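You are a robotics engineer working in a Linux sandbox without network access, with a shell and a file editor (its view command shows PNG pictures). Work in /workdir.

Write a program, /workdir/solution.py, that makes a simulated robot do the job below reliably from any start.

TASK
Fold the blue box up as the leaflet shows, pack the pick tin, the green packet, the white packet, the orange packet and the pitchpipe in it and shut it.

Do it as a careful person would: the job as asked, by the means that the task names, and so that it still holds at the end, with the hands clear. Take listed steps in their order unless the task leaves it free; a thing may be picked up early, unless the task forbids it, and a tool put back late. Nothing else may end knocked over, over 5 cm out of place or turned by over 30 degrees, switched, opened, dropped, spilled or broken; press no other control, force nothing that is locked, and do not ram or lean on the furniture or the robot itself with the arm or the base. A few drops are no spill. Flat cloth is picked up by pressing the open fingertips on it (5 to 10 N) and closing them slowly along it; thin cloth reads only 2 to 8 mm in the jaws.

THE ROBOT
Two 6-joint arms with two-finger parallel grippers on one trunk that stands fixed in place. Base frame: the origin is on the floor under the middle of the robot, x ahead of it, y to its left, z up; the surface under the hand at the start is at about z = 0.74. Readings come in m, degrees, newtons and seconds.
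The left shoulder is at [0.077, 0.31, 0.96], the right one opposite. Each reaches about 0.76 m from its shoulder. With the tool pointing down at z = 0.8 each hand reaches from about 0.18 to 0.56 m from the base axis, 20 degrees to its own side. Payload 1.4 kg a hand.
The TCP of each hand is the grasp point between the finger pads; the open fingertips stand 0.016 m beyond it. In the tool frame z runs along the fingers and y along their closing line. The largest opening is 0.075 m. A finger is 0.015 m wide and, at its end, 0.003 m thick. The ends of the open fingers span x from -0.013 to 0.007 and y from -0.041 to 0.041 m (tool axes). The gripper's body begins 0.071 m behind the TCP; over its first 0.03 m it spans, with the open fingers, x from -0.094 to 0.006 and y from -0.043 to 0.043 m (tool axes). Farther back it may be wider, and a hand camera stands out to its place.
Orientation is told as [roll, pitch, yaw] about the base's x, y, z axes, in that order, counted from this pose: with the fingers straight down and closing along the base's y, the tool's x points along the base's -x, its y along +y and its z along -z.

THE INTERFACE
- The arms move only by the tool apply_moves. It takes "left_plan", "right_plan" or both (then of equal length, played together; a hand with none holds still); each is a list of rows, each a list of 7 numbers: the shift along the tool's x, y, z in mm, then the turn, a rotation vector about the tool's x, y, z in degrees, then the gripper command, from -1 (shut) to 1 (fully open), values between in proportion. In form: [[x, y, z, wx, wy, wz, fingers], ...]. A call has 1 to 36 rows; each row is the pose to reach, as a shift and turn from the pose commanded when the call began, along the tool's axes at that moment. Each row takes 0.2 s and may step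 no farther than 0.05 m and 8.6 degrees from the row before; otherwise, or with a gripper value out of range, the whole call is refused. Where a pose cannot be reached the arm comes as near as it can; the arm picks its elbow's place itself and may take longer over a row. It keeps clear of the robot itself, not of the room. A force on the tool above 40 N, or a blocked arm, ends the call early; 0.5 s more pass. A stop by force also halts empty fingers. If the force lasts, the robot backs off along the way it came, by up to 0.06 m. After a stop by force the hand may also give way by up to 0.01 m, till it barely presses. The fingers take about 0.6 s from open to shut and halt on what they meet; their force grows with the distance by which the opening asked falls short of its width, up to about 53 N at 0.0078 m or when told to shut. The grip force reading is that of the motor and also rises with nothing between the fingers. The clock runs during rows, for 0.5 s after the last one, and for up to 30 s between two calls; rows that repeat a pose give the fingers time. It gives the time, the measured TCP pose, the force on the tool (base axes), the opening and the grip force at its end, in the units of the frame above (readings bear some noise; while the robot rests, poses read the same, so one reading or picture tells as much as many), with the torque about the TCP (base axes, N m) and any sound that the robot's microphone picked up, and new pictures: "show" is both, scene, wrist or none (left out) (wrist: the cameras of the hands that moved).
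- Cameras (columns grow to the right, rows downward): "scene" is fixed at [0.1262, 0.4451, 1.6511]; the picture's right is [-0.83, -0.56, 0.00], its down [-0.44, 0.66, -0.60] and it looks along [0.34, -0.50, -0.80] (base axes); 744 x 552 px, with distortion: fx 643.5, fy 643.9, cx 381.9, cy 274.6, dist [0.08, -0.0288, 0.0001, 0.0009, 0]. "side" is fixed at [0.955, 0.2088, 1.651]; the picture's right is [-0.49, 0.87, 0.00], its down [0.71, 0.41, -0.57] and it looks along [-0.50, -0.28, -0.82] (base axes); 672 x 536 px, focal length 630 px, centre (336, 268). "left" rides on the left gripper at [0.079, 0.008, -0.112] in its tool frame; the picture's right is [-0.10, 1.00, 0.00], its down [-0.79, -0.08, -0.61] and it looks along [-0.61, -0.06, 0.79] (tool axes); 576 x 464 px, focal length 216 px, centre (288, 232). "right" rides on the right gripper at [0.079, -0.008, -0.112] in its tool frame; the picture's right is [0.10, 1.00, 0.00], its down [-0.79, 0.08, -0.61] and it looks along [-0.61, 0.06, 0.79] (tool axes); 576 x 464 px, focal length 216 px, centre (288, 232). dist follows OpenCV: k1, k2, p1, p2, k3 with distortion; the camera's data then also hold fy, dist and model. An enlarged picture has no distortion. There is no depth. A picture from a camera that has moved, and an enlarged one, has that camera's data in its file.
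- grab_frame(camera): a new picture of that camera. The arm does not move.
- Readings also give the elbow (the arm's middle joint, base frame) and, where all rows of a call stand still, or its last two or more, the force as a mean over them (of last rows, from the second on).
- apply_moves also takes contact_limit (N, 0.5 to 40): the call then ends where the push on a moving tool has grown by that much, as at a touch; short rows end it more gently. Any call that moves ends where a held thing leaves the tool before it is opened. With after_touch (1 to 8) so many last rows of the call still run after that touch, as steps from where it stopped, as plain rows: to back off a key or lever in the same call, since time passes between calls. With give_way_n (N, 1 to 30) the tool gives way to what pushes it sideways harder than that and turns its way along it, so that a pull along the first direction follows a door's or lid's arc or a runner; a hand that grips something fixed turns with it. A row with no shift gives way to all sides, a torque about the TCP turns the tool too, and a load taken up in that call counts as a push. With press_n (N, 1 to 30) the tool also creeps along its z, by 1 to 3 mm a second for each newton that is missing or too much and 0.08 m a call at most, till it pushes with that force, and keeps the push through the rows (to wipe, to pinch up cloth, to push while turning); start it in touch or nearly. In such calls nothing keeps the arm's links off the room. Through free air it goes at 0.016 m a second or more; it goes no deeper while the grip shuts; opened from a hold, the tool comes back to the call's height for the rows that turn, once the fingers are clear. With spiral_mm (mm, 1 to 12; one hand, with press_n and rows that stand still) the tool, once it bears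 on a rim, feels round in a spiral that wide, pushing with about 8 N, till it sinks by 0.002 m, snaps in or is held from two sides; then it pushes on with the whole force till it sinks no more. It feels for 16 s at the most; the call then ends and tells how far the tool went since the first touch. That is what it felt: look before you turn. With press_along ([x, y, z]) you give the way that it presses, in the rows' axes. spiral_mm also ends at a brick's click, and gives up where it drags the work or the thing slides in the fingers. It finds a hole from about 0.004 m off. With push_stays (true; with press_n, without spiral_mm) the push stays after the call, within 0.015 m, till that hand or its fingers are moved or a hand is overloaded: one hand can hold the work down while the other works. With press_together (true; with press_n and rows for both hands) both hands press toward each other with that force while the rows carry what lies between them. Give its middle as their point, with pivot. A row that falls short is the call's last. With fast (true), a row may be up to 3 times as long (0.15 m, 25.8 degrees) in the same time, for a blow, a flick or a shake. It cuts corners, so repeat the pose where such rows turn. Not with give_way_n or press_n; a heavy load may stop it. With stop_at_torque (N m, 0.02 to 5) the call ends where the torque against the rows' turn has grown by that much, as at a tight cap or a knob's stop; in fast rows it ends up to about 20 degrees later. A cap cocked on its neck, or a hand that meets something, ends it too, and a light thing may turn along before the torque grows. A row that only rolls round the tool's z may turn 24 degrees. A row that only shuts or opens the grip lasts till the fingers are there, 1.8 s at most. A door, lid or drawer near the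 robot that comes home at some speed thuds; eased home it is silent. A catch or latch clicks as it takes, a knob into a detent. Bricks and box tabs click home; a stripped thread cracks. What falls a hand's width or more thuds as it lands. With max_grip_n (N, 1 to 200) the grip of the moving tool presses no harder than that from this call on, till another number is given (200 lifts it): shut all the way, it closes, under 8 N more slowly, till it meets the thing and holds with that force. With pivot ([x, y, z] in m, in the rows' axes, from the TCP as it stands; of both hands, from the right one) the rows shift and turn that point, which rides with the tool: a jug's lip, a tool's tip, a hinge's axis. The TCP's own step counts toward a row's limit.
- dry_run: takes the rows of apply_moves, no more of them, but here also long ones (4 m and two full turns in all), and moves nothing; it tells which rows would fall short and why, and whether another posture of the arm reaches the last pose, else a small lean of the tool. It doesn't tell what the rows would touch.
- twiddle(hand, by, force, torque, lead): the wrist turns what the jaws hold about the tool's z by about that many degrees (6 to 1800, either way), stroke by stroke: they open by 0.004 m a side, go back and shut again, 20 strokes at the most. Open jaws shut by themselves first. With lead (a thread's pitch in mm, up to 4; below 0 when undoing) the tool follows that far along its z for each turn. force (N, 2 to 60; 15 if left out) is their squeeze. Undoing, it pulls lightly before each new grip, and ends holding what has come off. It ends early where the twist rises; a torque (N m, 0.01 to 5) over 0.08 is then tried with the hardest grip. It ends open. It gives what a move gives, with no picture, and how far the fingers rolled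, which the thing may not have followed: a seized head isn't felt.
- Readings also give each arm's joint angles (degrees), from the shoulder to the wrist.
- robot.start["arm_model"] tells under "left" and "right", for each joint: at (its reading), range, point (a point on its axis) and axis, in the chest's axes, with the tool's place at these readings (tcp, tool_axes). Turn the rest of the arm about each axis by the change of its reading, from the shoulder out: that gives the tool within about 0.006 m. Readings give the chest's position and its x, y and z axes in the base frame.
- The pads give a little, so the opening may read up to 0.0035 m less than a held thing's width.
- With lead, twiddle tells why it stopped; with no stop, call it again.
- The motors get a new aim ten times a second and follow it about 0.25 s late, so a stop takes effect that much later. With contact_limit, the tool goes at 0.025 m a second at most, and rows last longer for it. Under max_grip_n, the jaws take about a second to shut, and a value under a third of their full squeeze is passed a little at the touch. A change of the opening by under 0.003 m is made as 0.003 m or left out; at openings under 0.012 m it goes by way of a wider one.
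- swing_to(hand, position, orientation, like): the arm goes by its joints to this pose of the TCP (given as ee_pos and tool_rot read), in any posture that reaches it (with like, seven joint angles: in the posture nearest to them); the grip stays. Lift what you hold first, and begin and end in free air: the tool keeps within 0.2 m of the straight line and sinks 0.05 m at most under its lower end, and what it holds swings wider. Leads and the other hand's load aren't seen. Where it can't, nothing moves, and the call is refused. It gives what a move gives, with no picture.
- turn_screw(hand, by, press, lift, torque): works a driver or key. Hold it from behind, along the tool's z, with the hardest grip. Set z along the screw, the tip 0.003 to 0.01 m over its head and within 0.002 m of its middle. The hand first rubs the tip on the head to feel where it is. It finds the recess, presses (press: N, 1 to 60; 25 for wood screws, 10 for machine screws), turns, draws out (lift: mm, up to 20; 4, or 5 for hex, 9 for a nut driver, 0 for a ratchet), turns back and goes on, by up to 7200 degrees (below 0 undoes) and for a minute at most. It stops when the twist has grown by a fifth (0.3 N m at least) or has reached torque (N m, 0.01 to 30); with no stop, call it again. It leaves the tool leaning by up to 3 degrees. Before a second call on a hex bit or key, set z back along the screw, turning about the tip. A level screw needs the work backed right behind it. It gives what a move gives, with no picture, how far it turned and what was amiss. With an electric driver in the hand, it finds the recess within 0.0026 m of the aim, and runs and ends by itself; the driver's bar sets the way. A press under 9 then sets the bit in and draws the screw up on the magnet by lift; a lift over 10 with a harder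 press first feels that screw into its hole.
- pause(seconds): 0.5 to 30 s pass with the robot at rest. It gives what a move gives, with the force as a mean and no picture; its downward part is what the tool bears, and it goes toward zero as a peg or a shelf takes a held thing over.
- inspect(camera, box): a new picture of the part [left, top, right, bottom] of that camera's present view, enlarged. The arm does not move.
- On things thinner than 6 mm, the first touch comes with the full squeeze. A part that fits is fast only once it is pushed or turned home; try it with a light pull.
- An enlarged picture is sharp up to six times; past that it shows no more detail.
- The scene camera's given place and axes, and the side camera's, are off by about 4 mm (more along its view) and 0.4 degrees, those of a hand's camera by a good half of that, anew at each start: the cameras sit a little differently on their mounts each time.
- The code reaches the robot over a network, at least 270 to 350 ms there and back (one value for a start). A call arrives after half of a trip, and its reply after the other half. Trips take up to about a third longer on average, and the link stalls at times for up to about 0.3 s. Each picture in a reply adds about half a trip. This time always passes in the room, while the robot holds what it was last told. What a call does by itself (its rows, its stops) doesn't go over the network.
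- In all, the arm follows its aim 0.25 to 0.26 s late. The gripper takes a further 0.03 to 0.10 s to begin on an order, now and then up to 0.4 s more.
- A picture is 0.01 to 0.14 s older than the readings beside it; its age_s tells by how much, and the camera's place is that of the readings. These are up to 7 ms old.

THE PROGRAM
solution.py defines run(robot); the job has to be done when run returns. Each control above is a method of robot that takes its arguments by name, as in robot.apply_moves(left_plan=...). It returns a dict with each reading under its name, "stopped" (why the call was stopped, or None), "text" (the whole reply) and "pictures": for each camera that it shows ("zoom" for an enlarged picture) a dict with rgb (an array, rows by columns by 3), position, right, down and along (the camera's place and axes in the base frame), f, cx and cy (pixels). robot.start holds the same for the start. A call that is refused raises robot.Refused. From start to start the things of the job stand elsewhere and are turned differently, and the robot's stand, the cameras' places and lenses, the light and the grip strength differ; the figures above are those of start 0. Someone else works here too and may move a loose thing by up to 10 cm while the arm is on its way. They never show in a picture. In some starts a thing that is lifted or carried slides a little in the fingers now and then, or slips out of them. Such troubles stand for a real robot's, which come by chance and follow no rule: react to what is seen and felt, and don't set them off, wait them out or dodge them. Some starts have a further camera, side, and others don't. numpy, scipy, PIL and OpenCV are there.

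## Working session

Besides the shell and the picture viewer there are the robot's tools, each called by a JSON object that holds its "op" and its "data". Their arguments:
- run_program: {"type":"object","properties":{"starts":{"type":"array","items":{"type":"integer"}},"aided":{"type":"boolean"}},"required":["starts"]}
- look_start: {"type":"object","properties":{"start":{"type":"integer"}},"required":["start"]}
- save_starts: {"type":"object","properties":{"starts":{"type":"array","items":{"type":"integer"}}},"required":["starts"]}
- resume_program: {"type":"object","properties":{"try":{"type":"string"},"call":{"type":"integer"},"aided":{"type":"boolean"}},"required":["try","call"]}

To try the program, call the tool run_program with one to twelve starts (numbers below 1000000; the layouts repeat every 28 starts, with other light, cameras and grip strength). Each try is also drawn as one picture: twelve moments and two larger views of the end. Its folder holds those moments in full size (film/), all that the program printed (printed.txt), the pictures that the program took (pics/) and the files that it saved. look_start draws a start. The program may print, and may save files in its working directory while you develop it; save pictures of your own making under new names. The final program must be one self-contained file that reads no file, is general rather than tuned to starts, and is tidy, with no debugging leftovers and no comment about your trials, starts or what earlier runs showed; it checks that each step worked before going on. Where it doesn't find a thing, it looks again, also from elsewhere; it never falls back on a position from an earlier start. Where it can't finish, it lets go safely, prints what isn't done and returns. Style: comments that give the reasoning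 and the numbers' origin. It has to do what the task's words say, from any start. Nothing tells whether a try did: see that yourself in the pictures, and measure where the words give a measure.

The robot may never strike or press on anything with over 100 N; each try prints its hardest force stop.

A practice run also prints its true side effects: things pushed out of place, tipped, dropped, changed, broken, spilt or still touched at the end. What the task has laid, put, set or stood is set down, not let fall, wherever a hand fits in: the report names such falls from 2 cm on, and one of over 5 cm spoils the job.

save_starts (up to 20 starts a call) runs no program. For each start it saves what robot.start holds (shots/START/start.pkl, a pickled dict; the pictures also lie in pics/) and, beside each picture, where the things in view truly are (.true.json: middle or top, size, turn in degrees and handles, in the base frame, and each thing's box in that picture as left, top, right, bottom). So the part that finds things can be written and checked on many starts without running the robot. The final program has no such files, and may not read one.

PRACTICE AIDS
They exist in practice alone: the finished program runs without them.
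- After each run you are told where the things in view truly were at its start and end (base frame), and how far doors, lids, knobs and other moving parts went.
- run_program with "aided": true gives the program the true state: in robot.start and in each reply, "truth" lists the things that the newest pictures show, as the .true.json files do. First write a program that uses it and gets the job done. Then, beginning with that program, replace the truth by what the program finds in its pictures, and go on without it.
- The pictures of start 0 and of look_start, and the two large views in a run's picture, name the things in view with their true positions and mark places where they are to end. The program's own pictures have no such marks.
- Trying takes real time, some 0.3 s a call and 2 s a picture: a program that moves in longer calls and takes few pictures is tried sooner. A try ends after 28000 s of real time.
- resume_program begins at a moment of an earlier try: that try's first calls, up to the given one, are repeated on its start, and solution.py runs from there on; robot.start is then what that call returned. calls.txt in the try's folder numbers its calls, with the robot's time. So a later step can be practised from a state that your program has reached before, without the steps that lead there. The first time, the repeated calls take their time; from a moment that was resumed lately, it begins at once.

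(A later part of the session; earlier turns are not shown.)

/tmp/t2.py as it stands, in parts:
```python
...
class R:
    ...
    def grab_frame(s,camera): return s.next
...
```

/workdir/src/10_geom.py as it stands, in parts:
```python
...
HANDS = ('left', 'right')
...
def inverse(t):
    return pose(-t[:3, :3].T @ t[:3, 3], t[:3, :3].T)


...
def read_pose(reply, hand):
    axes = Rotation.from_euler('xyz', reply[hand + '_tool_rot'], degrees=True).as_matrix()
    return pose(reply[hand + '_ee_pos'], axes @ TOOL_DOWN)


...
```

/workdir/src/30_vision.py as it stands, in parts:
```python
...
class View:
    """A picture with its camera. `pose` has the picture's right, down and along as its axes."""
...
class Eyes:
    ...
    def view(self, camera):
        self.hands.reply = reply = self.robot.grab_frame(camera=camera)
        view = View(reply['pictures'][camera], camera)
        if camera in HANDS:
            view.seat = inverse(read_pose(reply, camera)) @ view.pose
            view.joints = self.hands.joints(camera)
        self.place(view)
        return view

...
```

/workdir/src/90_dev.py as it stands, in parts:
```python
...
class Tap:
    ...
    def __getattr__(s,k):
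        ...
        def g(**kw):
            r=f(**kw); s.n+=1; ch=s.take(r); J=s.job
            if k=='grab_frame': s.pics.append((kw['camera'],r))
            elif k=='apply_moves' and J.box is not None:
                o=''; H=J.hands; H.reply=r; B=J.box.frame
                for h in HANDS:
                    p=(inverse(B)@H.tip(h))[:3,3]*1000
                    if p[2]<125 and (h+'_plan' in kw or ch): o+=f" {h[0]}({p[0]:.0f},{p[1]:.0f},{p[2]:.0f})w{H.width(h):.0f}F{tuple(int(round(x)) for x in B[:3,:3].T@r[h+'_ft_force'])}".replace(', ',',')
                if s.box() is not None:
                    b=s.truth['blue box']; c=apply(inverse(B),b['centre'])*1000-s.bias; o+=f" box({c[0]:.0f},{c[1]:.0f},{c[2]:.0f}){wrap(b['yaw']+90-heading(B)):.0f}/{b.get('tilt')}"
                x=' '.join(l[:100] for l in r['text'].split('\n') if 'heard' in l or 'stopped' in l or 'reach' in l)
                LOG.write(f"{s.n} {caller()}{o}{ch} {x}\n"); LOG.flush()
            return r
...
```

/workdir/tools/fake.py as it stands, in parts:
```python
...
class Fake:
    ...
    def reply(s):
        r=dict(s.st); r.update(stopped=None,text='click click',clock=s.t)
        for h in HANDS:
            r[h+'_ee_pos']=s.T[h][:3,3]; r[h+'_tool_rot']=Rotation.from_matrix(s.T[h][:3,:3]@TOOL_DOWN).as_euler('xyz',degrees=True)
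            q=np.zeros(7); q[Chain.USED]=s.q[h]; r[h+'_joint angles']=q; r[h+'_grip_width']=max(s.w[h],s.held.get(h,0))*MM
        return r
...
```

```bash
cd /workdir && cat src/50_place.py
```

```text
# --------------------------------------------------------------------------- the workplace

# What stands around the table, as blocks in the frame at its front right corner (m), measured in
# views from above and made 8 mm larger for the error of that frame.
ROOM = [((0, 0, -0.05), (0.8, 0.7, -0.005)),  # the table itself, which the tips may come close to
        ((-0.1, -0.2, -0.7), (1, 0, 1)),  # the wall
        ((0.03, 0.715, -0.7), (1, 1.5, 0.115)),  # the bench
        ((0.137, 0.67, 0.105), (0.193, 0.97, 0.195)),  # the brush that overhangs the bench
        ((0.53, 0.1, 0), (0.8, 0.65, 0.3))]  # the leaflet
PARKED = {'left': Tip((270, 420, 1020), yaw=-35), 'right': Tip((260, -270, 1000), yaw=25)}
# Where the fingers come down beside the flat blank, for its sides and for the lid's wings.
LANES = [rectangle(-20, 45, -165, 165) * MM, rectangle(95, 155, -165, 165) * MM]


def distance_map(plan, outlines):
    """For each cell of a plan, how far it is from the nearest outline (m)."""
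    return cv2.distanceTransform(np.uint8(plan.draw(outlines) < 0.3), cv2.DIST_L2, 5) * plan.cell


class Workplace:
    """What is known of the table, the box and the things, and the moves that all steps share."""

    def __init__(self, robot):
        self.hands = Hands(robot)
        self.eyes = Eyes(robot, self.hands)
        self.table = self.box = None
        self.station = None  # the frame at which the box is to lie for the present step
        self.doubts = {}  # for each crease that has been worked since the last look: its range
        self.places = {}  # the frames of the things that lie on the table
        self.packed = {}  # and of those in the box, in its own frame

    # ---- moving

    def blocks(self, without=None):
        return ([BEAM] + [(self.table, *block) for block in ROOM] + self.box.blocks()
                + [thing.block(frame) for thing, frame in self.places.items() if thing != without])

    def go(self, step=30, turn=8, dwell=0.0, frame=None, **ways):
        self.hands.go(self.box.frame if frame is None else frame, ways, step, turn, dwell)

    def travel(self, frame=None, **goals):
        self.hands.travel(self.box.frame if frame is None else frame, goals, self.blocks())

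    def travel_alone(self, frame=None, **goals):
        """Travel, and park a hand that has no goal where it is out of the way and of the picture."""
        frame = self.box.frame if frame is None else frame
        self.travel(frame, **{h: goals.get(h) or PARKED[h].but(carry=inverse(frame)) for h in HANDS})

    def approach(self, **goals):
        """Bring the hands over their work, and see that the box is still there."""
        before = self.box.frame
        self.travel_alone(**goals)
        self.look()
        if self.misplaced():
            raise Trouble('the box has been moved')
        if gap(before, self.box.frame)[0] > 0.008:
            self.travel(**goals)

    def let_go(self):
        """Open the jaws a little where they are, and take the hands up."""
        for hand in HANDS:
            self.hands.aim[hand] = read_pose(self.hands.reply, hand)
            self.hands.grip(hand, min(OPEN, self.hands.width(hand) + 16))
        self.hands.rise(TABLE + 0.13)

    def until(self, what, done, attempt, tries=4):
        """Repeat an attempt until the pictures show that it has worked."""
        for _ in range(tries):
            if done():
                return
            try:
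                self.settle()
                attempt()
            except Trouble as trouble:
                print(f'Could not {what} ({trouble}); looking again.')
                self.let_go()
            self.look(step_back=True)
        if not done():
            raise Trouble(f'could not {what}')

    # ---- looking

    def angle(self, crease):
        return self.box.angles.get(crease, 0.0)

    def expect(self, creases):
        """Note what a move should do to some creases: (likely, least, most) for each."""
        self.box = self.box.folded({name: likely for name, (likely, _, _) in creases.items()})
        self.doubts.update({name: span for name, (_, *span) in creases.items()})

    def tour(self):
        """Views of the blank from postures like those of the work, spread over each joint's range."""
        middle = apply(self.box.frame, [0.058, 0, 0])
        frame = on_table(min(middle[0], 0.5), middle[1], heading(self.table))
        views = self.eyes.views(())
        for (x, y, z), (nod, tilt), yaw in (((-140, 150, 170), (12, 0), -25),
                                            ((-190, 90, 75), (-3, 8), -80),
                                            ((-70, 110, 75), (-12, 25), -35),
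                                            ((40, 130, 90), (-28, 15), 0),
                                            ((-110, 140, 100), (0, 10), 15)):
            goals = {h: Tip((x, s * y, z), (nod, s * tilt), s * yaw) for h, s in SIGN.items()}
            self.travel(frame, **goals)
            views += [self.eyes.view(hand) for hand in HANDS]
        return views + self.eyes.views(())

    def survey(self):
        """Find the table, the blank and the things, and learn the errors of cameras and joints."""
        self.hands.rise(1.04)
        self.hands.travel(np.eye(4), {'left': PARKED['left']}, [BEAM])
        for _ in range(3):
            views = self.eyes.views(())
            self.table, _ = find_table(views)
            self.box, _ = find_box(views, Box(on_table(0.45, 0), {}), 0.35, 180)
            views = self.tour()
            self.eyes.forget()
            self.box = self.eyes.fit(views, self.box, {}, (25, 18, 12, 8, 5, 3, 2), learn=True)
            # Had the blank been moved meanwhile, the views before and after would not both agree.
            if all(met > 0.7 * n - 20 for n, met in (agreement([v], self.box) for v in views)):
                break
        else:
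            raise Trouble('could not find the flat blue box')
        self.table, _ = find_table(views)
        for thing in THINGS:
            self.find(thing, views, apply(self.table, [0.26, 0.35, 0]), 0.45)

    def look(self, step_back=False):
        """Bring the box's place and creases up to date, if need be also from other places."""
        def fits(box):
            in_view, met = agreement(views, box)
            return met > max(60, 0.65 * in_view)

        for x, y, z in ((0, 0, 0), (-60, 170, 170), (-110, 120, 220)):
            if z and step_back:
                self.travel(**{h: Tip((x, s * y, z), yaw=-s * 35) for h, s in SIGN.items()})
            views = self.eyes.views([h for h in HANDS if z or self.hands.tip(h)[2, 3] < 0.98])
            box = self.eyes.track(views, self.box, self.doubts)
            if not fits(box):
                box = self.eyes.track(views, find_box(views, self.box, 0.15, 45)[0], self.doubts)
            if fits(box):
                self.box, self.doubts = box, {}
                return views
        raise Trouble('the box is not to be seen as it should be')

    def on_top(self, points, margin=0.0):
        """Which points lie on the table, this far within its edges and short of the leaflet."""
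        x, y = np.moveaxis(apply(inverse(self.table), points)[..., :2], -1, 0)
        return (x > margin) & (x < 0.56 - margin) & (y > margin) & (y < 0.71 - margin)

    def find(self, thing, views, middle, span):
        frame = find_thing(views, thing, middle, span, self.on_top)
        if frame is not None:
            self.places[thing] = frame
        return frame is not None

    def locate(self, thing, hand):
        """Look at a thing from where the hand is; if it is not there, look all over the table."""
        if thing in self.places:
            views = self.eyes.views([hand])
            if any(self.find(thing, views, self.places[thing][:3, 3], s) for s in (0.01, 0.15)):
                return
        views = []
        for x, y, yaw in ((0.1, 0.16, -20), (0.08, 0.2, 15), (0.22, 0.17, 0)):
            self.travel(self.table, **{h: Tip((x / MM, (0.35 + s * y) / MM, 190), (5, 0), s * yaw)
                                       for h, s in SIGN.items()})
            views += self.eyes.views(HANDS)
            if self.find(thing, views, apply(self.table, [0.26, 0.35, 0]), 0.45):
                return
        raise Trouble(f'the {thing.name} is not to be seen')

    # ---- sliding things over the table

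    def slide(self, hand, tip, start, end, force):
        """Press on what lies at `start` and take it along to `end`.

        The pads grip better than the table does. Its friction holds the soft arm back, so the push
        is let off slowly at the end, which lets the arm catch up."""
        there = tip.but(carry=inverse(start) @ end)
        self.go(frame=start, **{hand: [tip.shifted(0, 0, 12)]})
        self.go(frame=start, step=6, **{hand: [tip, tip.pressing(force)]})
        self.go(frame=start, step=15, turn=5, **{hand: [there.pressing(force)]})
        self.go(frame=start, **{hand: [there.pressing(force * k / 4) for k in (3, 2, 1, 0)]
                                + [there.shifted(0, 0, 8), there.shifted(0, 0, 60)]})

    def presser(self, start, end, height, width, without=None):
        """A hand and a tip that can slide something between two frames, or None.

        The hand nods toward its shoulder as far as its reach asks. Open jaws have to stay level;
        shut ones may also tilt away from what stands near."""
        for nod, tilt, hand in itertools.product(range(-6, -52, -8), [0] if width else [0, -20, 20], HANDS):
            shoulder = apply(inverse(blend(start, end, 0.5)), self.hands.chain[hand].points[0])
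            yaw = math.degrees(math.atan2(-shoulder[1], -shoulder[0]))
            tip = Tip((0, 0, height), (rot_z(yaw) @ [nod, tilt, 0])[:2], yaw, width)
            if self.has_room(hand, [(tip.shifted(0, 0, z), blend(start, end, s))
                                    for z in (50, 10) for s in (0, 1, 0.5)], 0.005, without):
                return hand, tip
        return None

    def has_room(self, hand, tips, margin, without=None):
        """Whether a hand reaches all these (tip, frame), with this much room around it."""
        blocks = self.blocks(without)
        for tip, frame in tips:
            q = self.hands.posture(hand, tip, frame)
            if q is None or distances(blocks, self.hands.body(hand, q, tip.width)).min() < margin:
                return False
        return True

    def free_spots(self, thing, keep_out):
        """The frames, nearest first, to which a thing can be slid straight, clear of `keep_out`."""
        here = self.places[thing]
        plan = Plan(here[:3, 3], 0.3, 0.005)
        others = [apply(frame, t.footprint()) for t, frame in self.places.items() if t != thing]
        in_way = distance_map(plan, others + self.box.outlines())
        radius = np.linalg.norm(thing.footprint(), axis=1).max()
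        good = self.on_top(plan.points, 0.065) & (distance_map(plan, others + keep_out) > radius + 0.016)
        offsets = np.indices(in_way.shape) - plan.half
        for share in np.linspace(0.1, 1, 10):
            rows, columns = np.round(plan.half + share * offsets).astype(int)
            good &= in_way[rows, columns] > min(radius, in_way[plan.half, plan.half] - 0.004)
        spots = plan.points[::3, ::3][good[::3, ::3]]
        return [pose(spot, here[:3, :3])
                for spot in spots[np.argsort(np.linalg.norm(spots - here[:3, 3], axis=1))]]

    def shift_thing(self, thing, spots):
        """Slide a thing to the first of these spots that a hand can take it to."""
        start = self.places[thing]
        for end in itertools.islice(spots, 12):
            if found := self.presser(start, end, thing.size[2], 0, thing):
                break
        else:
            return False
        hand, tip = found
        self.travel_alone(start, **{hand: tip.shifted(0, 0, 50)})
        self.locate(thing, hand)
        seen = pose(self.places[thing][:3, 3], start[:3, :3])
        if gap(start, seen)[0] < 0.012:
            self.slide(hand, tip, seen, end, 8)
            self.places[thing] = pose(end[:3, 3], self.places[thing][:3, :3])
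            self.locate(thing, hand)
        return True

    def make_room(self, keep_out):
        """Slide aside the things that lie within 8 mm of these outlines."""
        def in_the_way(thing):
            plan = Plan(self.places[thing][:3, 3], 0.06, 0.002)
            foot = plan.draw([apply(self.places[thing], thing.footprint(8))])
            return (foot * plan.draw(keep_out)).max() > 0.5

        for _ in range(3):
            for thing in list(self.places):
                if in_the_way(thing):
                    self.shift_thing(thing, self.free_spots(thing, keep_out))

    def misplaced(self, strictness=1.0):
        shift, turn = gap(self.box.frame, self.station)
        return not self.packed and max(shift / 0.016, turn / 6) * strictness > 1

    def settle(self, strictness=1.0):
        """Drag the box to its station with the open fingertips pressed on its floor."""
        for _ in range(8):
            if not self.misplaced(strictness):
                return
            strictness = 2.0
            # A flat blank is turned about a point near its middle, where it sweeps least table.
            pivot = pose((0.04 if self.angle('left side') < 30 else 0, 0, 0))
            start, goal = self.box.frame @ pivot, self.station @ pivot
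            strokes = math.ceil(gap(start, goal)[1] / 65 + 0.01)
            way = [blend(start, goal, s) @ inverse(pivot) for s in np.linspace(0, 1, 10 * strokes)]
            self.make_room([o for frame in way for o in Box(frame, self.box.angles).outlines()]
                           + self.work_area())
            end = blend(start, goal, 1 / strokes)
            if not (found := self.presser(start, end, CARD, 66)):
                raise Trouble('no hand reaches the box')
            hand, tip = found
            self.travel_alone(start, **{hand: tip.shifted(0, 0, 70)})
            self.look()
            if gap(start, self.box.frame @ pivot)[0] < 0.012:
                self.slide(hand, tip, self.box.frame @ pivot, end, 14)
                self.box = Box(end @ inverse(pivot), self.box.angles)
                self.look(step_back=True)
        raise Trouble('the box does not come to its place')

    def work_area(self):
        """The part of the table that the box and the fingers need at the station."""
        return Box(self.station, {}).outlines() + [apply(self.station, lane) for lane in LANES]
```

```bash
cd /workdir && cat src/60_job.py
```

```text
# --------------------------------------------------------------------------- the job

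# Card springs back: a crease that is held for 3 s comes to rest at about 0.58 of the angle at
# which it was held. So each one is folded well beyond where it is to stay.
DWELL = 3.0


def behind(panel, angles, x, y, lean, force=0.0, yaw=0.0):
    """Shut fingers that just touch a panel's outer face, with their ends over its point (x, y)."""
    t = panel_poses(angles)[panel]
    tip = Tip(on_panel(panel, angles, x, y, 0), lean, yaw)
    face = apply(inverse(t) @ tip.pose(np.eye(4)), np.vstack([FINE_FACE, FINE_FACE * [1, -1, 1]]) * MM)
    depth = face[inside(PANELS[panel].outline, face[:, :2]), 2].max() / MM
    return tip.but(place=tip.place - t[:3, 2] * depth, push=force * t[:3, 2])


class Job(Workplace):
    """The leaflet's steps. Places are in mm in the box's frame; the right hand does most work."""

    def lay_out(self):
        """Put the blank where both hands reach all of it, with its lid away from the robot."""
        self.station = on_table(0.425, self.lane())
        self.make_room(self.work_area())
        self.settle(2.0)

    def lane(self):
        """The y at which the box is worked: between the table's middle, where there is most room,
        and 0.08 m to the right, where both hands reach best."""
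        return (apply(self.table, [0.19, 0.355, 0])[1] - 0.08) / 2

    def prise(self, panel, edge, out, yaw, lean=(0, 0)):
        """Raise a flat panel by some 15 degrees, enough for a finger to get under it.

        One fingertip stands on the card within the crease and the other just beyond the free
        edge. They squeeze lightly, and the hand rocks inward over the inner one."""
        out = np.array(out)

        def tip(rock, z, width=72):
            place = edge + out * (5 - 36 - width / 2)
            return Tip((*place, z), lean - rock * out, yaw, width, -int(np.sign(rot_z(yaw)[:2, 1] @ out)))

        self.approach(right=tip(0, 70))
        self.expect({panel: (14, 0, 40)})
        self.go(right=[tip(-5, 12)])
        self.go(step=8, right=[tip(-5, 4), tip(-5, 4).pressing(13)])
        self.hands.grip('right', 0, 15)
        width, rock = self.hands.width('right'), 0
        for more, dwell in ((15, 0), (30, 2)):
            if self.hands.width('right') > 36:  # else the finger has slid over the edge
                rock = more
                try:
                    self.go(turn=6, dwell=dwell, right=[tip(rock, 3, width).but(squeeze=True).pressing(22)])
                except Slipped:
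                    break
        self.hands.opening['right'] = self.hands.width('right')
        self.hands.go(self.box.frame, {'right': [tip(rock, 10, width).but(width=72)]}, dwell=0.4,
                      max_grip_n=200)
        self.go(right=[tip(rock / 2, 70)])

    def hold(self, hand, tip, force):
        """Press the box down with a hand that is over the place."""
        self.go(**{hand: [tip.shifted(0, 0, 15)]})
        self.go(step=8, **{hand: [tip, tip.pressing(force)]})

    # ---- 2: the sides

    def raise_sides(self):
        def attempt():
            for side, s in SIGN.items():
                panel = side + ' side'
                self.until(f'prise up the {panel}', lambda: self.angle(panel) > 7,
                           lambda: self.prise(panel, (0, s * 133.2), (0, s), 0))
            self.sweep_sides()

        self.until('fold the sides up', lambda: min(self.angle(h + ' side') for h in HANDS) > 62, attempt)

    def sweep_sides(self):
        """Both hands at once, so that their pushes cancel. The card's edge clings to a finger's
        flank, so the tips follow its arc. At 140 degrees the ears meet the flat end walls."""
        def way(s):
            tips = []
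            for y, z, lean, force, angle in ((130, 5, 25, 0, 20), (119, 20, 25, 3, 45),
                                             (101, 28, 22, 4, 70), (90, 33, 18, 5, 90),
                                             (75, 35, 14, 6, 115), (63, 28, 10, 9, 140)):
                a = math.radians(angle)
                push = 0, -s * force * math.sin(a), min(0, force * math.cos(a))
                tips.append(Tip((0, s * y, z), (0, s * lean), push=push))
            return tips

        self.approach(**{h: Tip((0, s * 148, 70), (0, s * 25)) for h, s in SIGN.items()})
        self.expect({h + ' side': (75, 0, 100) for h in HANDS})
        self.go(step=20, **{h: [Tip((0, s * 145, 6), (0, s * 25))] for h, s in SIGN.items()})
        self.go(step=8, dwell=DWELL, **{h: way(s) for h, s in SIGN.items()})
        self.go(step=15, **{h: [Tip((0, s * y, z), (0, s * 15)) for y, z in ((80, 42), (105, 50), (120, 90))]
                            for h, s in SIGN.items()})

    # ---- 3: the ears

    def turn_ears(self):
        for side, (end, e) in itertools.product(HANDS, (('front', -1), ('back', 1))):
            panel = f'{side} {end} ear'
            self.until(f'fold the {panel} in', lambda: self.angle(panel) > 72,
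                       lambda: self.turn_ear(panel, side, e))

    def turn_ear(self, panel, hand, e):
        """Take an ear round its crease (e: -1 in front, 1 behind) and squeeze it against its side,
        while the other hand holds the floor down. The finger starts low and leans out, so that it
        tips the ear's end up; else that end digs into the floor."""
        s, helper = SIGN[hand], OTHER[hand]

        def tip(angle, z, lean, force=0.0, radius=44 if e < 0 else 41):
            c, n = math.cos(math.radians(angle)), math.sin(math.radians(angle))
            nod = 16 if e > 0 else np.clip(8 + angle / 3, 5, 26)
            return Tip((e * (68 + radius * c), s * (89 - radius * n), z), (-nod, s * lean),
                       push=(-e * force * n, -s * force * c, 0))

        first, holder = tip(-22, 9, 30, radius=50), Tip((-35 if e < 0 else 0, -s * 28, CARD), (-5, -s * 26))
        self.approach(**{hand: first.shifted(0, s * 15, 60), helper: holder.shifted(0, 0, 70)})
        self.expect({panel: (88, 0, 120), hand + ' side': (72, 50, 95)})
        self.hold(helper, holder, 22)
        self.go(**{hand: [first]})
        self.go(step=10, dwell=DWELL, **{hand: [
            tip(0, 9, 30), tip(20, 10, 30, 1.5), tip(40, 12, 30, 3), tip(60, 19, 24, 4),
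            tip(80, 27, 16, 4), tip(100, 32, 8, 4), tip(118, 23, 0, 4), tip(135, 14, -2, 5, 38)]})
        self.go(step=15, **{hand: [tip(115, 12, 0), tip(90, 11, 8), tip(65, 11, 12), tip(45, 12, 15),
                                   tip(45, 75, 15)]})
        self.go(**{helper: [holder.shifted(0, 0, 20), holder.shifted(0, 0, 70)]})

    # ---- 4 and 5: the front wall, and the inner wall rolled over it

    def build_front(self):
        def rolled():
            return self.angle('front') > 80 and self.angle('top') + self.angle('inner') > 160

        def attempt():
            if not rolled():
                self.until('prise up the inner wall',
                           lambda: sum(map(self.angle, ('front', 'top', 'inner'))) > 6,
                           lambda: self.prise('inner', (-173.7, -47), (-1, 0), 90))
            self.roll_front(rolled())

        self.hands.clicks = 0
        self.until('lock the front wall', lambda: rolled() and self.hands.clicks >= 2, attempt)

    def roll_front(self, rolled):
        """The left hand pinches the left side upright and presses the box down."""
        slope = 90 - self.angle('left side')
        slant = Tip((5, 87.5, 3), (-8, slope), 0, 34)
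        pinch = Tip((5, 86.5, 3), (-8, 0))
        above = slant.shifted(0, 65 * math.tan(math.radians(slope)), 65)
        self.approach(left=above, right=self.wall_presser(-45).shifted(0, 0, 30) if rolled else
                      self.under_inner_wall()[0].shifted(0, 0, 75))
        self.go(left=[slant.shifted(0, 2, 10)])
        self.go(step=8, dwell=0.4, left=[pinch.but(width=16), pinch.but(width=10).pressing(14),
                                         pinch.pressing(14)])
        if not rolled:
            self.roll_inner_wall()
        # The tabs click home when the wall's top is pressed over them.
        for y in (-45, -15):
            if self.hands.clicks < 2:
                top = self.wall_presser(y)
                self.go(right=[top.shifted(0, 0, 25), top.shifted(0, 0, 7)])
                self.go(step=8, dwell=DWELL, right=[top.pressing(16)])
                self.go(right=[top.shifted(0, 0, 10), top.shifted(0, 0, 25)])
        self.go(left=[pinch.but(width=30).shifted(0, 0, z) for z in (1, 70)])

    @staticmethod
    def wall_presser(y):
        return Tip((-65.5, y, 50), (-5, -22), 30)

    def under_inner_wall(self):
        """The way of a finger under the inner wall's prised-up edge, which it then lifts."""
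        def tip(angle, radius, nod=-14, overlap=7):
            a = math.radians(angle)
            z = max(2.5, 1.5 + 48.4 * math.sin(a) - overlap)
            return Tip((-127.8 - radius * math.cos(a), -45, z), (nod, 0), 90, 0, -1)

        return [tip(10, 58), tip(10, 41), tip(20, 41), tip(35, 41, -18), tip(50, 41, -20, 9),
                tip(65, 41, -20, 11)]

    def roll_inner_wall(self):
        """One finger carries the inner wall up and over, which brings the front wall after it. The
        jaws open meanwhile, so that the other finger comes down outside the front wall."""
        def carried(front, curl, nod=-20, width=0, force=2, off=3.0, pull=0):
            top = max(curl / 4, curl - 90)
            place = on_panel('inner', {'front': front, 'top': top, 'inner': curl - top}, -160.3, -45, off)
            a = math.radians(front + curl)
            return Tip(place, (nod, -8), 90, width, -1,
                       (force * math.sin(a) - pull, 0, min(0, force * math.cos(a))))

        def squeezed(z, width):  # the outer pad stays on the front wall's face
            return Tip((-73.5, -45, z), (0, -8), 90, width, 1)

        entry = self.under_inner_wall()
        self.expect({'front': (90, 0, 100), 'top': (80, 0, 100), 'inner': (98, 0, 110),
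                     **{h + ' side': (90, 60, 95) for h in HANDS}})
        self.go(right=entry[:1])
        self.go(step=7, right=entry[1:])
        self.go(step=10, right=[carried(15, 55), carried(35, 55), carried(50, 55),
                                carried(65, 65, -18, 0, 3), carried(74, 80, -12, 20, 4)])
        self.go(step=8, right=[carried(78, 95, -8, 45, 6, 2, 3), carried(80, 105, -5, 55, 8, 2, 4),
                               carried(82, 118, -5, 55, 8, 2, 4), carried(84, 135, -3, 50, 7, 2, 2),
                               carried(88, 155, 0, 30, 3, 1)])
        # Squeezed low down, the tabs scrape over the floor and snap into its slots.
        self.go(step=6, right=[squeezed(20, 22), squeezed(8, 25)])
        try:
            for z, width in ((8, 21), (9, 17), (10, 13), (11, 9)):
                self.go(step=6, dwell=0.4, right=[squeezed(z, width)])
        except Slipped:
            pass  # the robot takes the snap for something leaving its jaws
        astride = Tip((-68.5, -45, 10), (0, -8), 90)
        self.go(dwell=0.4, right=[astride])
        self.go(right=[astride.but(width=40), astride.but(width=40).shifted(0, -10, 70)])

    # ---- 6 and 7: the back wall, the flap and the wings

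    def crease_back(self):
        self.until('crease the back wall', lambda: self.angle('back') > 28 and self.angle('floor') < 8,
                   self.roll_tray)

    def roll_tray(self):
        """The back wall lies flat between the floor and the lid, out of any finger's reach. So the
        tray is taken by its right side and stood on that wall, which makes the same fold. It is
        then put down nearer to the robot, where the hands reach the lid."""
        def about_crease(tilt, back=0.0, lift=1.0):
            return pose((-back * MM, 0, lift * MM)) @ turn_about(PANELS['floor'].point, (0, 1, 0), tilt)

        tilt = self.angle('floor') if self.angle('floor') > 8 else 0.0
        pinch = Tip((22, -86.5, 13), (-50, 0), carry=about_crease(tilt, lift=0))
        self.approach(right=pinch.but(width=30).shifted(0, 0, 70))
        self.go(right=[pinch.but(width=30).shifted(0, 0, 4)])
        self.go(step=8, dwell=0.4, right=[pinch.but(width=16), pinch.but(width=8), pinch])

        edge = apply(self.table, [0, 0.355, 0])[0]
        self.station = on_table(max(0.35, edge + 0.08), self.lane() - 0.005, -5)
        # Upright, the hand leans 40 degrees outward and reaches only to x = 0.32, so the tray slides
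        # toward the robot as it rolls; its crease stays 25 mm or more within the table's edge.
        slide = (self.station[0, 3] + 0.0715 - max(0.31, edge + 0.025)) / MM
        self.box = Box(self.station, self.box.angles)
        self.expect({'floor': (0, 0, 60), 'back': (38, 0, 60)})

        def rolled(tilt, lift=1.0):
            return pinch.but(carry=about_crease(tilt, slide * max(0, tilt - 8) / 82, lift))

        self.go(step=20, right=[rolled(max(tilt, 8), 3)])
        self.go(step=15, turn=6, dwell=DWELL, right=[rolled(t) for t in (20, 30, 45, 60, 75, 90) if t > tilt])
        self.go(step=15, turn=6, right=[rolled(75), rolled(60, 2), rolled(45, 3), rolled(20, 3),
                                        rolled(0, 2), rolled(0, 0)])
        free = pinch.but(width=24, carry=pose())
        self.go(right=[free, free.but(lean=(-35, 0)).shifted(0, 0, 20),
                       free.but(lean=(-20, 0)).shifted(0, 0, 70)])

    def fold_flap(self):
        def attempt():
            self.crease_back()
            self.fork_flap()

        self.until('fold the flap', lambda: self.angle('flap') > 40 and self.angle('back') < 20, attempt)

    def fork_flap(self):
        """The raised lid is taken between the open jaws, one finger behind the flap and one on the
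        lid's face. They shut as they lay the lid back, which folds the flap and flattens the back
        wall again, so that the wings can be pressed against the table."""
        def fork(back, nod, width, inward=25, force=0):
            a = math.radians(back)
            return Tip(on_panel('lid', {'back': back}, 251.5 - inward, -35, -CARD), (nod, -8), 90, width, 1,
                       (force * math.sin(a), 0, -force * math.cos(a)))

        def closing(back, nod, force=0):
            # The flap's end (38.4 mm from its crease) stays at the depth on the outer finger at
            # which it was caught, as it won't slide there.
            slope = math.radians(back + nod)
            share = min(1, (depth - 25 * math.sin(slope)) / 38.4)
            return fork(back, nod, max(25, 38.4 * math.sqrt(1 - share ** 2) + 25 * math.cos(slope) - 4),
                        force=force)

        holder = Tip((-25, 20, CARD), (-14, 0), -20, 60)
        self.approach(left=holder.shifted(0, 0, 80),
                      right=fork(self.angle('back'), -17, 72, 29).shifted(-12, 0, 45))
        self.hold('left', holder, 20)
        back = self.angle('back')
        depth = 63 * math.sin(math.radians(back - 17))
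        self.expect({'back': (10, 0, 45), 'flap': (52, 0, 80)})
        self.go(right=[fork(back, -17, 72, 29)])
        self.go(step=8, right=[closing(back, -17), closing(0.7 * back + 3.6, -20, 1),
                               closing(0.4 * back + 7.2, -24, 2), closing(12, -31, 3)])
        self.go(step=8, dwell=DWELL, right=[fork(10, -28, 8, 8, 2)])
        self.go(step=15, right=[fork(11, -28, 50, 15), fork(22, -25, 50, 15),
                                fork(22, -25, 50, 15).shifted(-20, 0, 50)])
        self.go(left=[holder.shifted(0, 0, 20), holder.shifted(0, 0, 80)])

    def fold_wings(self):
        for side, s in SIGN.items():
            panel = side + ' wing'

            def attempt():
                self.until(f'prise up the {panel}', lambda: self.angle(panel) > 8,
                           lambda: self.prise(panel, (192, s * 120.3), (0, s), 0, (-24, 0)))
                self.sweep_wing(panel, side)

            self.until(f'fold the {panel}', lambda: self.angle(panel) > 86, attempt)

    def sweep_wing(self, panel, hand):
        """One hand presses the lid flat. The other takes the wing over to 160 degrees, with its
        edge 10 mm up the finger's flank all the way."""
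        s, helper = SIGN[hand], OTHER[hand]
        way = [behind(panel, {panel: angle}, 192, s * (120.3 - 10 * math.sin(math.radians(min(90, lean + angle)))),
                      (-24, s * lean), force)
               for angle, lean, force in ((30, 30, 2), (45, 30, 3), (65, 28, 4), (85, 24, 5),
                                          (110, 18, 6), (135, 12, 8), (150, 10, 9), (160, 10, 10))]
        entry = Tip((192, s * 134, 4), (-24, s * 30))
        holder = Tip((192, -s * 12, CARD), (-28, -s * 27))
        self.approach(**{hand: entry.shifted(0, s * 10, 80), helper: holder.shifted(0, 0, 80)})
        self.expect({panel: (95, 0, 120), 'back': (10, 0, 20)})
        self.go(step=15, **{helper: [holder.shifted(0, 0, 35), holder, holder.pressing(22)],
                            hand: [entry.shifted(0, s * 5, 25)]})
        self.go(step=8, **{hand: [entry, entry.shifted(0, -s * 14, 0)]})
        self.go(step=8, dwell=DWELL, **{hand: way})
        self.go(step=15, **{hand: [way[5].shifted(0, 0, 3), way[4].shifted(0, 0, 8),
                                   way[3].shifted(0, s * 8, 20), way[3].shifted(0, s * 20, 60)]})
        self.go(step=15, **{helper: [holder, holder.shifted(0, 0, 30), holder.shifted(0, 0, 85)]})

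    # ---- the things

    def pack(self):
        self.until('pack all five things', lambda: len(self.packed) == len(THINGS), self.pack_next, tries=20)

    def pack_next(self):
        """Pack a thing that can be taken where it lies; failing that, slide one to where it can."""
        waiting = [thing for thing in THINGS if thing not in self.packed]
        for thing in waiting:
            if thing not in self.places:
                self.locate(thing, 'right')
        for thing in waiting:
            if self.grasp(thing, self.places[thing]):
                return self.pack_thing(thing)
        for thing in waiting:
            spots = self.free_spots(thing, self.box.outlines() + [apply(self.box.frame, LANES[0])])
            # It has to be a good spot even if the thing ends a little off it.
            good = (spot for spot in spots if all(self.grasp(thing, spot @ pose(0.01 * d, rot_z(10 * d[0])))
                                                  for d in np.array([(0, 0, 0), (1, 1, 0), (-1, -1, 0)])))
            if self.shift_thing(thing, good):
                return
        raise Trouble('no hand can get at the rest')

    def slot(self, thing):
        x, y, _ = thing.slot
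        return self.box.frame @ pose((x * MM, y * MM, CARD * MM))

    def grasp(self, thing, frame):
        """(hand, tip, the frame of that tip) for taking a thing from here to its slot, or None."""
        across = thing.size[0 if thing.slot[2] else 1]
        turns = (0, -30, 30, -60, 60) if thing.round else sorted(
            (wrap(heading(frame) - thing.slot[2], 180) + k for k in (-180, 0, 180)), key=abs)[:2]
        hands = sorted(HANDS, key=lambda h: np.linalg.norm(self.hands.chain[h].points[0] - frame[:3, 3]))
        for hand, turn, nod in itertools.product(hands, turns, (-18, -26)):
            tip, start = Tip((0, 0, 5), (nod, 0), 0, min(across + 18, OPEN)), pose(frame[:3, 3], rot_z(turn))
            way = [(tip.shifted(0, 0, 60), blend(start, self.slot(thing), k / 8)) for k in range(9)]
            if (abs(turn) < 110 and self.has_room(hand, [(tip, start)], 0.004, thing)
                    and self.has_room(hand, way, 0.011, thing)):
                return hand, tip, start
        return None

    def pack_thing(self, thing):
        hand, tip, start = self.grasp(thing, self.places[thing])
        self.travel_alone(start, **{hand: tip.shifted(0, 0, 60)})
        self.locate(thing, hand)
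        found = self.grasp(thing, self.places[thing])
        if not found or found[0] != hand:
            return
        _, tip, start = found
        self.travel(start, **{hand: tip.shifted(0, 0, 40)})
        self.go(frame=start, step=15, dwell=0.2, **{hand: [tip]})
        self.hands.grip(hand, 0, 20)
        across = thing.size[0 if thing.slot[2] else 1]
        if abs(self.hands.width(hand) - across + 1) > 5:
            raise Trouble('the jaws did not close on it')
        # It is carried just high enough to clear the walls, and set down before the jaws open.
        held = tip.but(width=across, squeeze=True)
        self.go(frame=start, step=20, **{hand: [held.shifted(0, 0, 60)]})
        self.go(frame=self.slot(thing), step=25, **{hand: [held.shifted(0, 0, 57)]})
        self.go(frame=self.slot(thing), step=12, dwell=0.2, **{hand: [held.shifted(0, 0, 8), held.pressing(2)]})
        self.hands.opening[hand] = across + 8
        free = tip.but(width=across + 8)
        self.hands.go(self.slot(thing), {hand: [free]}, dwell=0.4, max_grip_n=200)
        self.go(frame=self.slot(thing), step=15, **{hand: [free.shifted(0, 0, 20), free.shifted(0, 0, 75)]})
        del self.places[thing]
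        self.packed[thing] = inverse(self.box.frame) @ self.slot(thing)

    # ---- 8: the lid

    def shut(self):
        self.until('shut the lid', lambda: self.angle('lid') > 85 and self.angle('back') > 80, self.close_lid, 1)

    def close_lid(self):
        def hook(back, lid, flap, nod):
            return behind('flap', {'back': back, 'lid': lid, 'flap': flap}, 267.5, -30, (nod, -18), yaw=90)

        def straddle(lid, flap, nod, force=0, width=None, y=-15, out=22):
            poses = panel_poses({'back': 90, 'lid': lid, 'flap': flap})
            place = apply(poses['flap'], np.array([251.5 + out, y, -1]) * MM) / MM
            tip = Tip(place, (nod, -18), 90, 0, 1, force * poses['flap'][:3, 2])
            across, normal = -tip.pose(np.eye(4))[:3, 1], poses['lid'][:3, 2]
            on_lid = apply(poses['lid'], np.array([200, y, -1]) * MM) / MM
            return tip.but(width=width or (on_lid - place) @ normal / (across @ normal))

        def rear(lid, nod):
            return Tip(on_panel('lid', {'back': 90, 'lid': lid}, 229.5, -15, 1), (nod, -18), 90, width, -1)

        flap = self.angle('flap')
        way = [hook(self.angle('back') + 2, 0, flap + 2, -24), hook(30, 8, flap + 6, -24),
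               hook(50, 18, flap + 8, -24), hook(70, 25, 62, -24), hook(85, 30, 64, -26),
               hook(90, 42, 66, -30), hook(90, 52, 68, -32)]
        holder = Tip((-68, 55, 51), (-33, 40), -80)
        self.approach(left=holder.shifted(0, 0, 30), right=way[0].shifted(8, 0, 50))
        self.go(step=8, left=[holder, holder.pressing(10)],
                right=[way[0].shifted(12, 0, 20), way[0].shifted(8, 0, 0)])
        self.expect({'back': (90, 0, 95), 'lid': (55, 0, 95), 'flap': (58, 40, 80)})
        self.go(step=15, right=way)
        self.go(step=15, left=[holder, holder.shifted(-8, 8, 15), holder.shifted(-10, 70, 35)])
        self.go(step=8, right=[hook(90, 59, 70, -34)])
        self.look()

        anchor = Tip((87, 0, 0), (-9, 30), 0, 55, 1)
        self.go(left=[Tip((0, 150, 90), (-15, 35), -40, 30), Tip((105, 110, 80), (-6, 30), 0, 50),
                      anchor.shifted(15, 30, 60), anchor.shifted(10, 0, 20)])
        self.go(step=6, left=[anchor.shifted(1, 0, 8), anchor, anchor.pressing(15)])
        width = straddle(65, 106, -33).width
        self.go(step=6, right=[straddle(58, 70, -33, 0, width, -25, 18)])
        self.go(step=6, right=[straddle(lid, flap, -33, force, width) for lid, flap, force in
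                               ((61, 85, 1), (64, 98, 2), (65, 106, 3), (65, 106, 6), (65, 106, 9))])
        self.expect({'lid': (67, 50, 80), 'flap': (90, 60, 115)})
        self.look()
        self.go(step=6, right=[straddle(lid, 106, 32 - lid, 9) for lid in (70, 75, 79)])
        self.expect({'lid': (76, 50, 90), 'flap': (104, 60, 115)})
        self.look()
        self.go(step=15, left=[anchor.shifted(3, 0, 5), anchor.shifted(10, 10, 20),
                               anchor.shifted(15, 60, 60), Tip((100, 130, 90), (-10, 20), 0, 50)])
        self.go(step=6, right=[rear(80, -25), rear(81, -8)])
        self.go(step=6, dwell=DWELL, right=[rear(86, 0), rear(90, 0).pressing(8)])
        self.expect({'back': (88, 0, 95), 'lid': (92, 0, 95), 'flap': (88, 40, 100)})
        self.go(step=15, right=[rear(90, 0).shifted(0, 0, 10), rear(90, 0).shifted(0, -30, 80)])

    def steps(self):
        return [self.survey, self.lay_out, self.raise_sides, self.turn_ears, self.build_front,
                self.crease_back, self.fold_flap, self.fold_wings, self.pack, self.shut, self.travel_alone]


def run(robot):
    job = Job(robot)
    for step in job.steps():
        try:
            step()
        except Trouble as trouble:
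            print(f'Not done: {trouble}.')
            job.let_go()
            return
    print('The box is folded, packed and shut.')
```

```bash
cd /workdir && ls runs/060_start1; cat runs/060_start1/calls.txt; python3 -c "
import pickle,glob
d=pickle.load(open(glob.glob('runs/060_start1/look*.pkl')[0],'rb'))
for c,r in d['pics']: print(c,list(r.keys())); print(r['text'][:1500])
"; cat dev.sh b.sh tools/load.py
```

```text
calls.txt
film
film.png
log.txt
look006.pkl
pics
printed.txt
solution.py
1 2.8 s apply_moves
2 5.1 s apply_moves
3 5.5 s grab_frame
4 6.1 s grab_frame
5 7.4 s grab_frame
6 8.0 s grab_frame
side ['stopped', 'text', 'taken', 'truth', 'pictures']
taken
scene ['stopped', 'text', 'taken', 'truth', 'pictures']
taken
side ['stopped', 'text', 'taken', 'truth', 'pictures']
taken
scene ['stopped', 'text', 'taken', 'truth', 'pictures']
taken
#!/bin/bash
# dev.sh [python settings]
cd /workdir; (echo "import os; os.environ['OMP_NUM_THREADS']=os.environ['OPENBLAS_NUM_THREADS']='1'"; cat src/[1-9]*.py; echo "$1") > solution.py; python3 -m py_compile solution.py
#!/bin/bash
cd /workdir; cat "$@" > solution.py; python3 -m py_compile solution.py
import sys,time,os
os.environ['OMP_NUM_THREADS']=os.environ['OPENBLAS_NUM_THREADS']='1'
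sys.path.insert(0,'/workdir/tools')
from u import *
exec(''.join(open(f).read() for f in sorted(glob.glob('/workdir/src/[1-5]*.py'))))
np.set_printoptions(precision=1,suppress=True,linewidth=200)
```

```bash
cd /workdir && python3 - <<'E'
import re
p='src/30_vision.py'; s=open(p).read()
s=s.replace("""        self.hands.reply = reply = self.robot.grab_frame(camera=camera)
        view = View(reply['pictures'][camera], camera)
        if camera in HANDS:
            view.seat = inverse(read_pose(reply, camera)) @ view.pose
""","""        view = View(self.robot.grab_frame(camera=camera)['pictures'][camera], camera)
        if camera in HANDS:
            view.seat = inverse(read_pose(self.hands.reply, camera)) @ view.pose
""")
open(p,'w').write(s)
p='src/90_dev.py'; s=open(p).read()
s=s.replace("if k=='grab_frame': s.pics.append((kw['camera'],r))","if k=='grab_frame': s.pics.append((kw['camera'],{**J.hands.reply,**r}))")
open(p,'w').write(s)
E
./dev.sh "STOP='lay_out'"
```

```text
(no output)
```

{"op": "run_program", "data": {"starts": [1], "aided": true}}

```text
start 1: the program ran to its end; ended at 337 s after 257 calls; force stops 0; side effects: none; picture: runs/061_start1/film.png
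truly, at the start (base frame, m): blue box middle [0.332, -0.197, 0.741], turned -80.0 degrees; pick tin middle [0.269, 0.066, 0.748], turned 121.0 degrees; blue box inside top [0.334, -0.197, 0.743], turned -80.0 degrees; green packet middle [0.493, 0.144, 0.749], turned -139.0 degrees; white packet middle [0.403, 0.044, 0.748], turned -158.0 degrees; orange packet middle [0.582, -0.375, 0.75], turned -44.0 degrees; pitchpipe middle [0.342, -0.407, 0.748], turned 11.0 degrees; hand brush middle [0.355, 0.335, 0.889], turned -88.0 degrees; blue box right side middle [0.351, -0.306, 0.741], turned to 0.0 degrees (shut 90.0, open 0.0); blue box front wall middle [0.238, -0.214, 0.741], turned to -0.0 degrees (shut 90.0, open 0.0); blue box right front ear middle [0.255, -0.322, 0.741], turned to -0.0 degrees (shut 90.0, open 0.0); blue box wall top middle [0.212, -0.218, 0.741], turned to -0.0 degrees (shut 90.0, open 0.0); blue box inner wall middle [0.186, -0.223, 0.741], turned to -0.0 degrees (shut 90.0, open 0.0); blue box back wall middle [0.426, -0.181, 0.741], turned to -0.0 degrees (shut 90.0, open 0.0); blue box right back ear middle [0.444, -0.289, 0.741], turned to 0.0 degrees (shut 90.0, open 0.0); sponge middle [0.352, 0.625, 0.866]
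truly, at the end (base frame, m): blue box middle [0.418, -0.11, 0.741], turned -87.0 degrees; pick tin middle [0.269, 0.066, 0.748], turned 121.0 degrees; blue box inside top [0.42, -0.11, 0.743], turned -87.0 degrees; green packet middle [0.493, 0.144, 0.749], turned -139.0 degrees; white packet middle [0.372, 0.077, 0.748], turned -160.0 degrees; orange packet middle [0.582, -0.375, 0.75], turned -44.0 degrees; pitchpipe middle [0.342, -0.407, 0.748], turned 11.0 degrees; blue box back wall middle [0.513, -0.105, 0.741], turned to 0.0 degrees (shut 90.0, open 0.0); blue box right side middle [0.424, -0.22, 0.742], turned to 0.5 degrees (shut 90.0, open 0.0); blue box left side middle [0.412, 0.0, 0.742], turned to 0.2 degrees (shut 90.0, open 0.0); blue box right back ear middle [0.519, -0.215, 0.742], turned to 0.4 degrees (shut 90.0, open 0.0); blue box left back ear middle [0.507, 0.005, 0.742], turned to 0.2 degrees (shut 90.0, open 0.0); blue box lid middle [0.603, -0.1, 0.742], turned to 0.0 degrees (shut 90.0, open 0.0); blue box front wall middle [0.323, -0.115, 0.742], turned to 0.1 degrees (shut 90.0, open 0.0); hand brush middle [0.355, 0.335, 0.889], turned -88.0 degrees; blue box wall top middle [0.296, -0.117, 0.742], turned to -0.0 degrees (shut 90.0, open 0.0)
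truly, parts that move: blue box right side turns from 90 (shut) to 0 (open) degrees: 0 at the start, 0 to 0.5 on the way, 0.5 at the end; blue box front wall turns from 90 (shut) to 0 (open) degrees: -0 at the start, -0 to 0.2 on the way, 0.1 at the end; blue box right front ear turns from 90 (shut) to 0 (open) degrees: -0 at the start, -0 to 0.2 on the way, 0.2 at the end; blue box wall top turns from 90 (shut) to 0 (open) degrees: -0 at the start, -0.1 to -0 on the way, -0 at the end; blue box inner wall turns from 90 (shut) to 0 (open) degrees: -0 at the start, -0.1 to -0 on the way, -0 at the end; blue box back wall turns from 90 (shut) to 0 (open) degrees: -0 at the start, -0 to 0.1 on the way, 0 at the end; blue box right back ear turns from 90 (shut) to 0 (open) degrees: 0 at the start, 0 to 0.4 on the way, 0.4 at the end; blue box left front ear turns from 90 (shut) to 0 (open) degrees: -0 at the start, -0 to -0 on the way, -0 at the end
NOT DONE lay_out: the box does not come to its place
```

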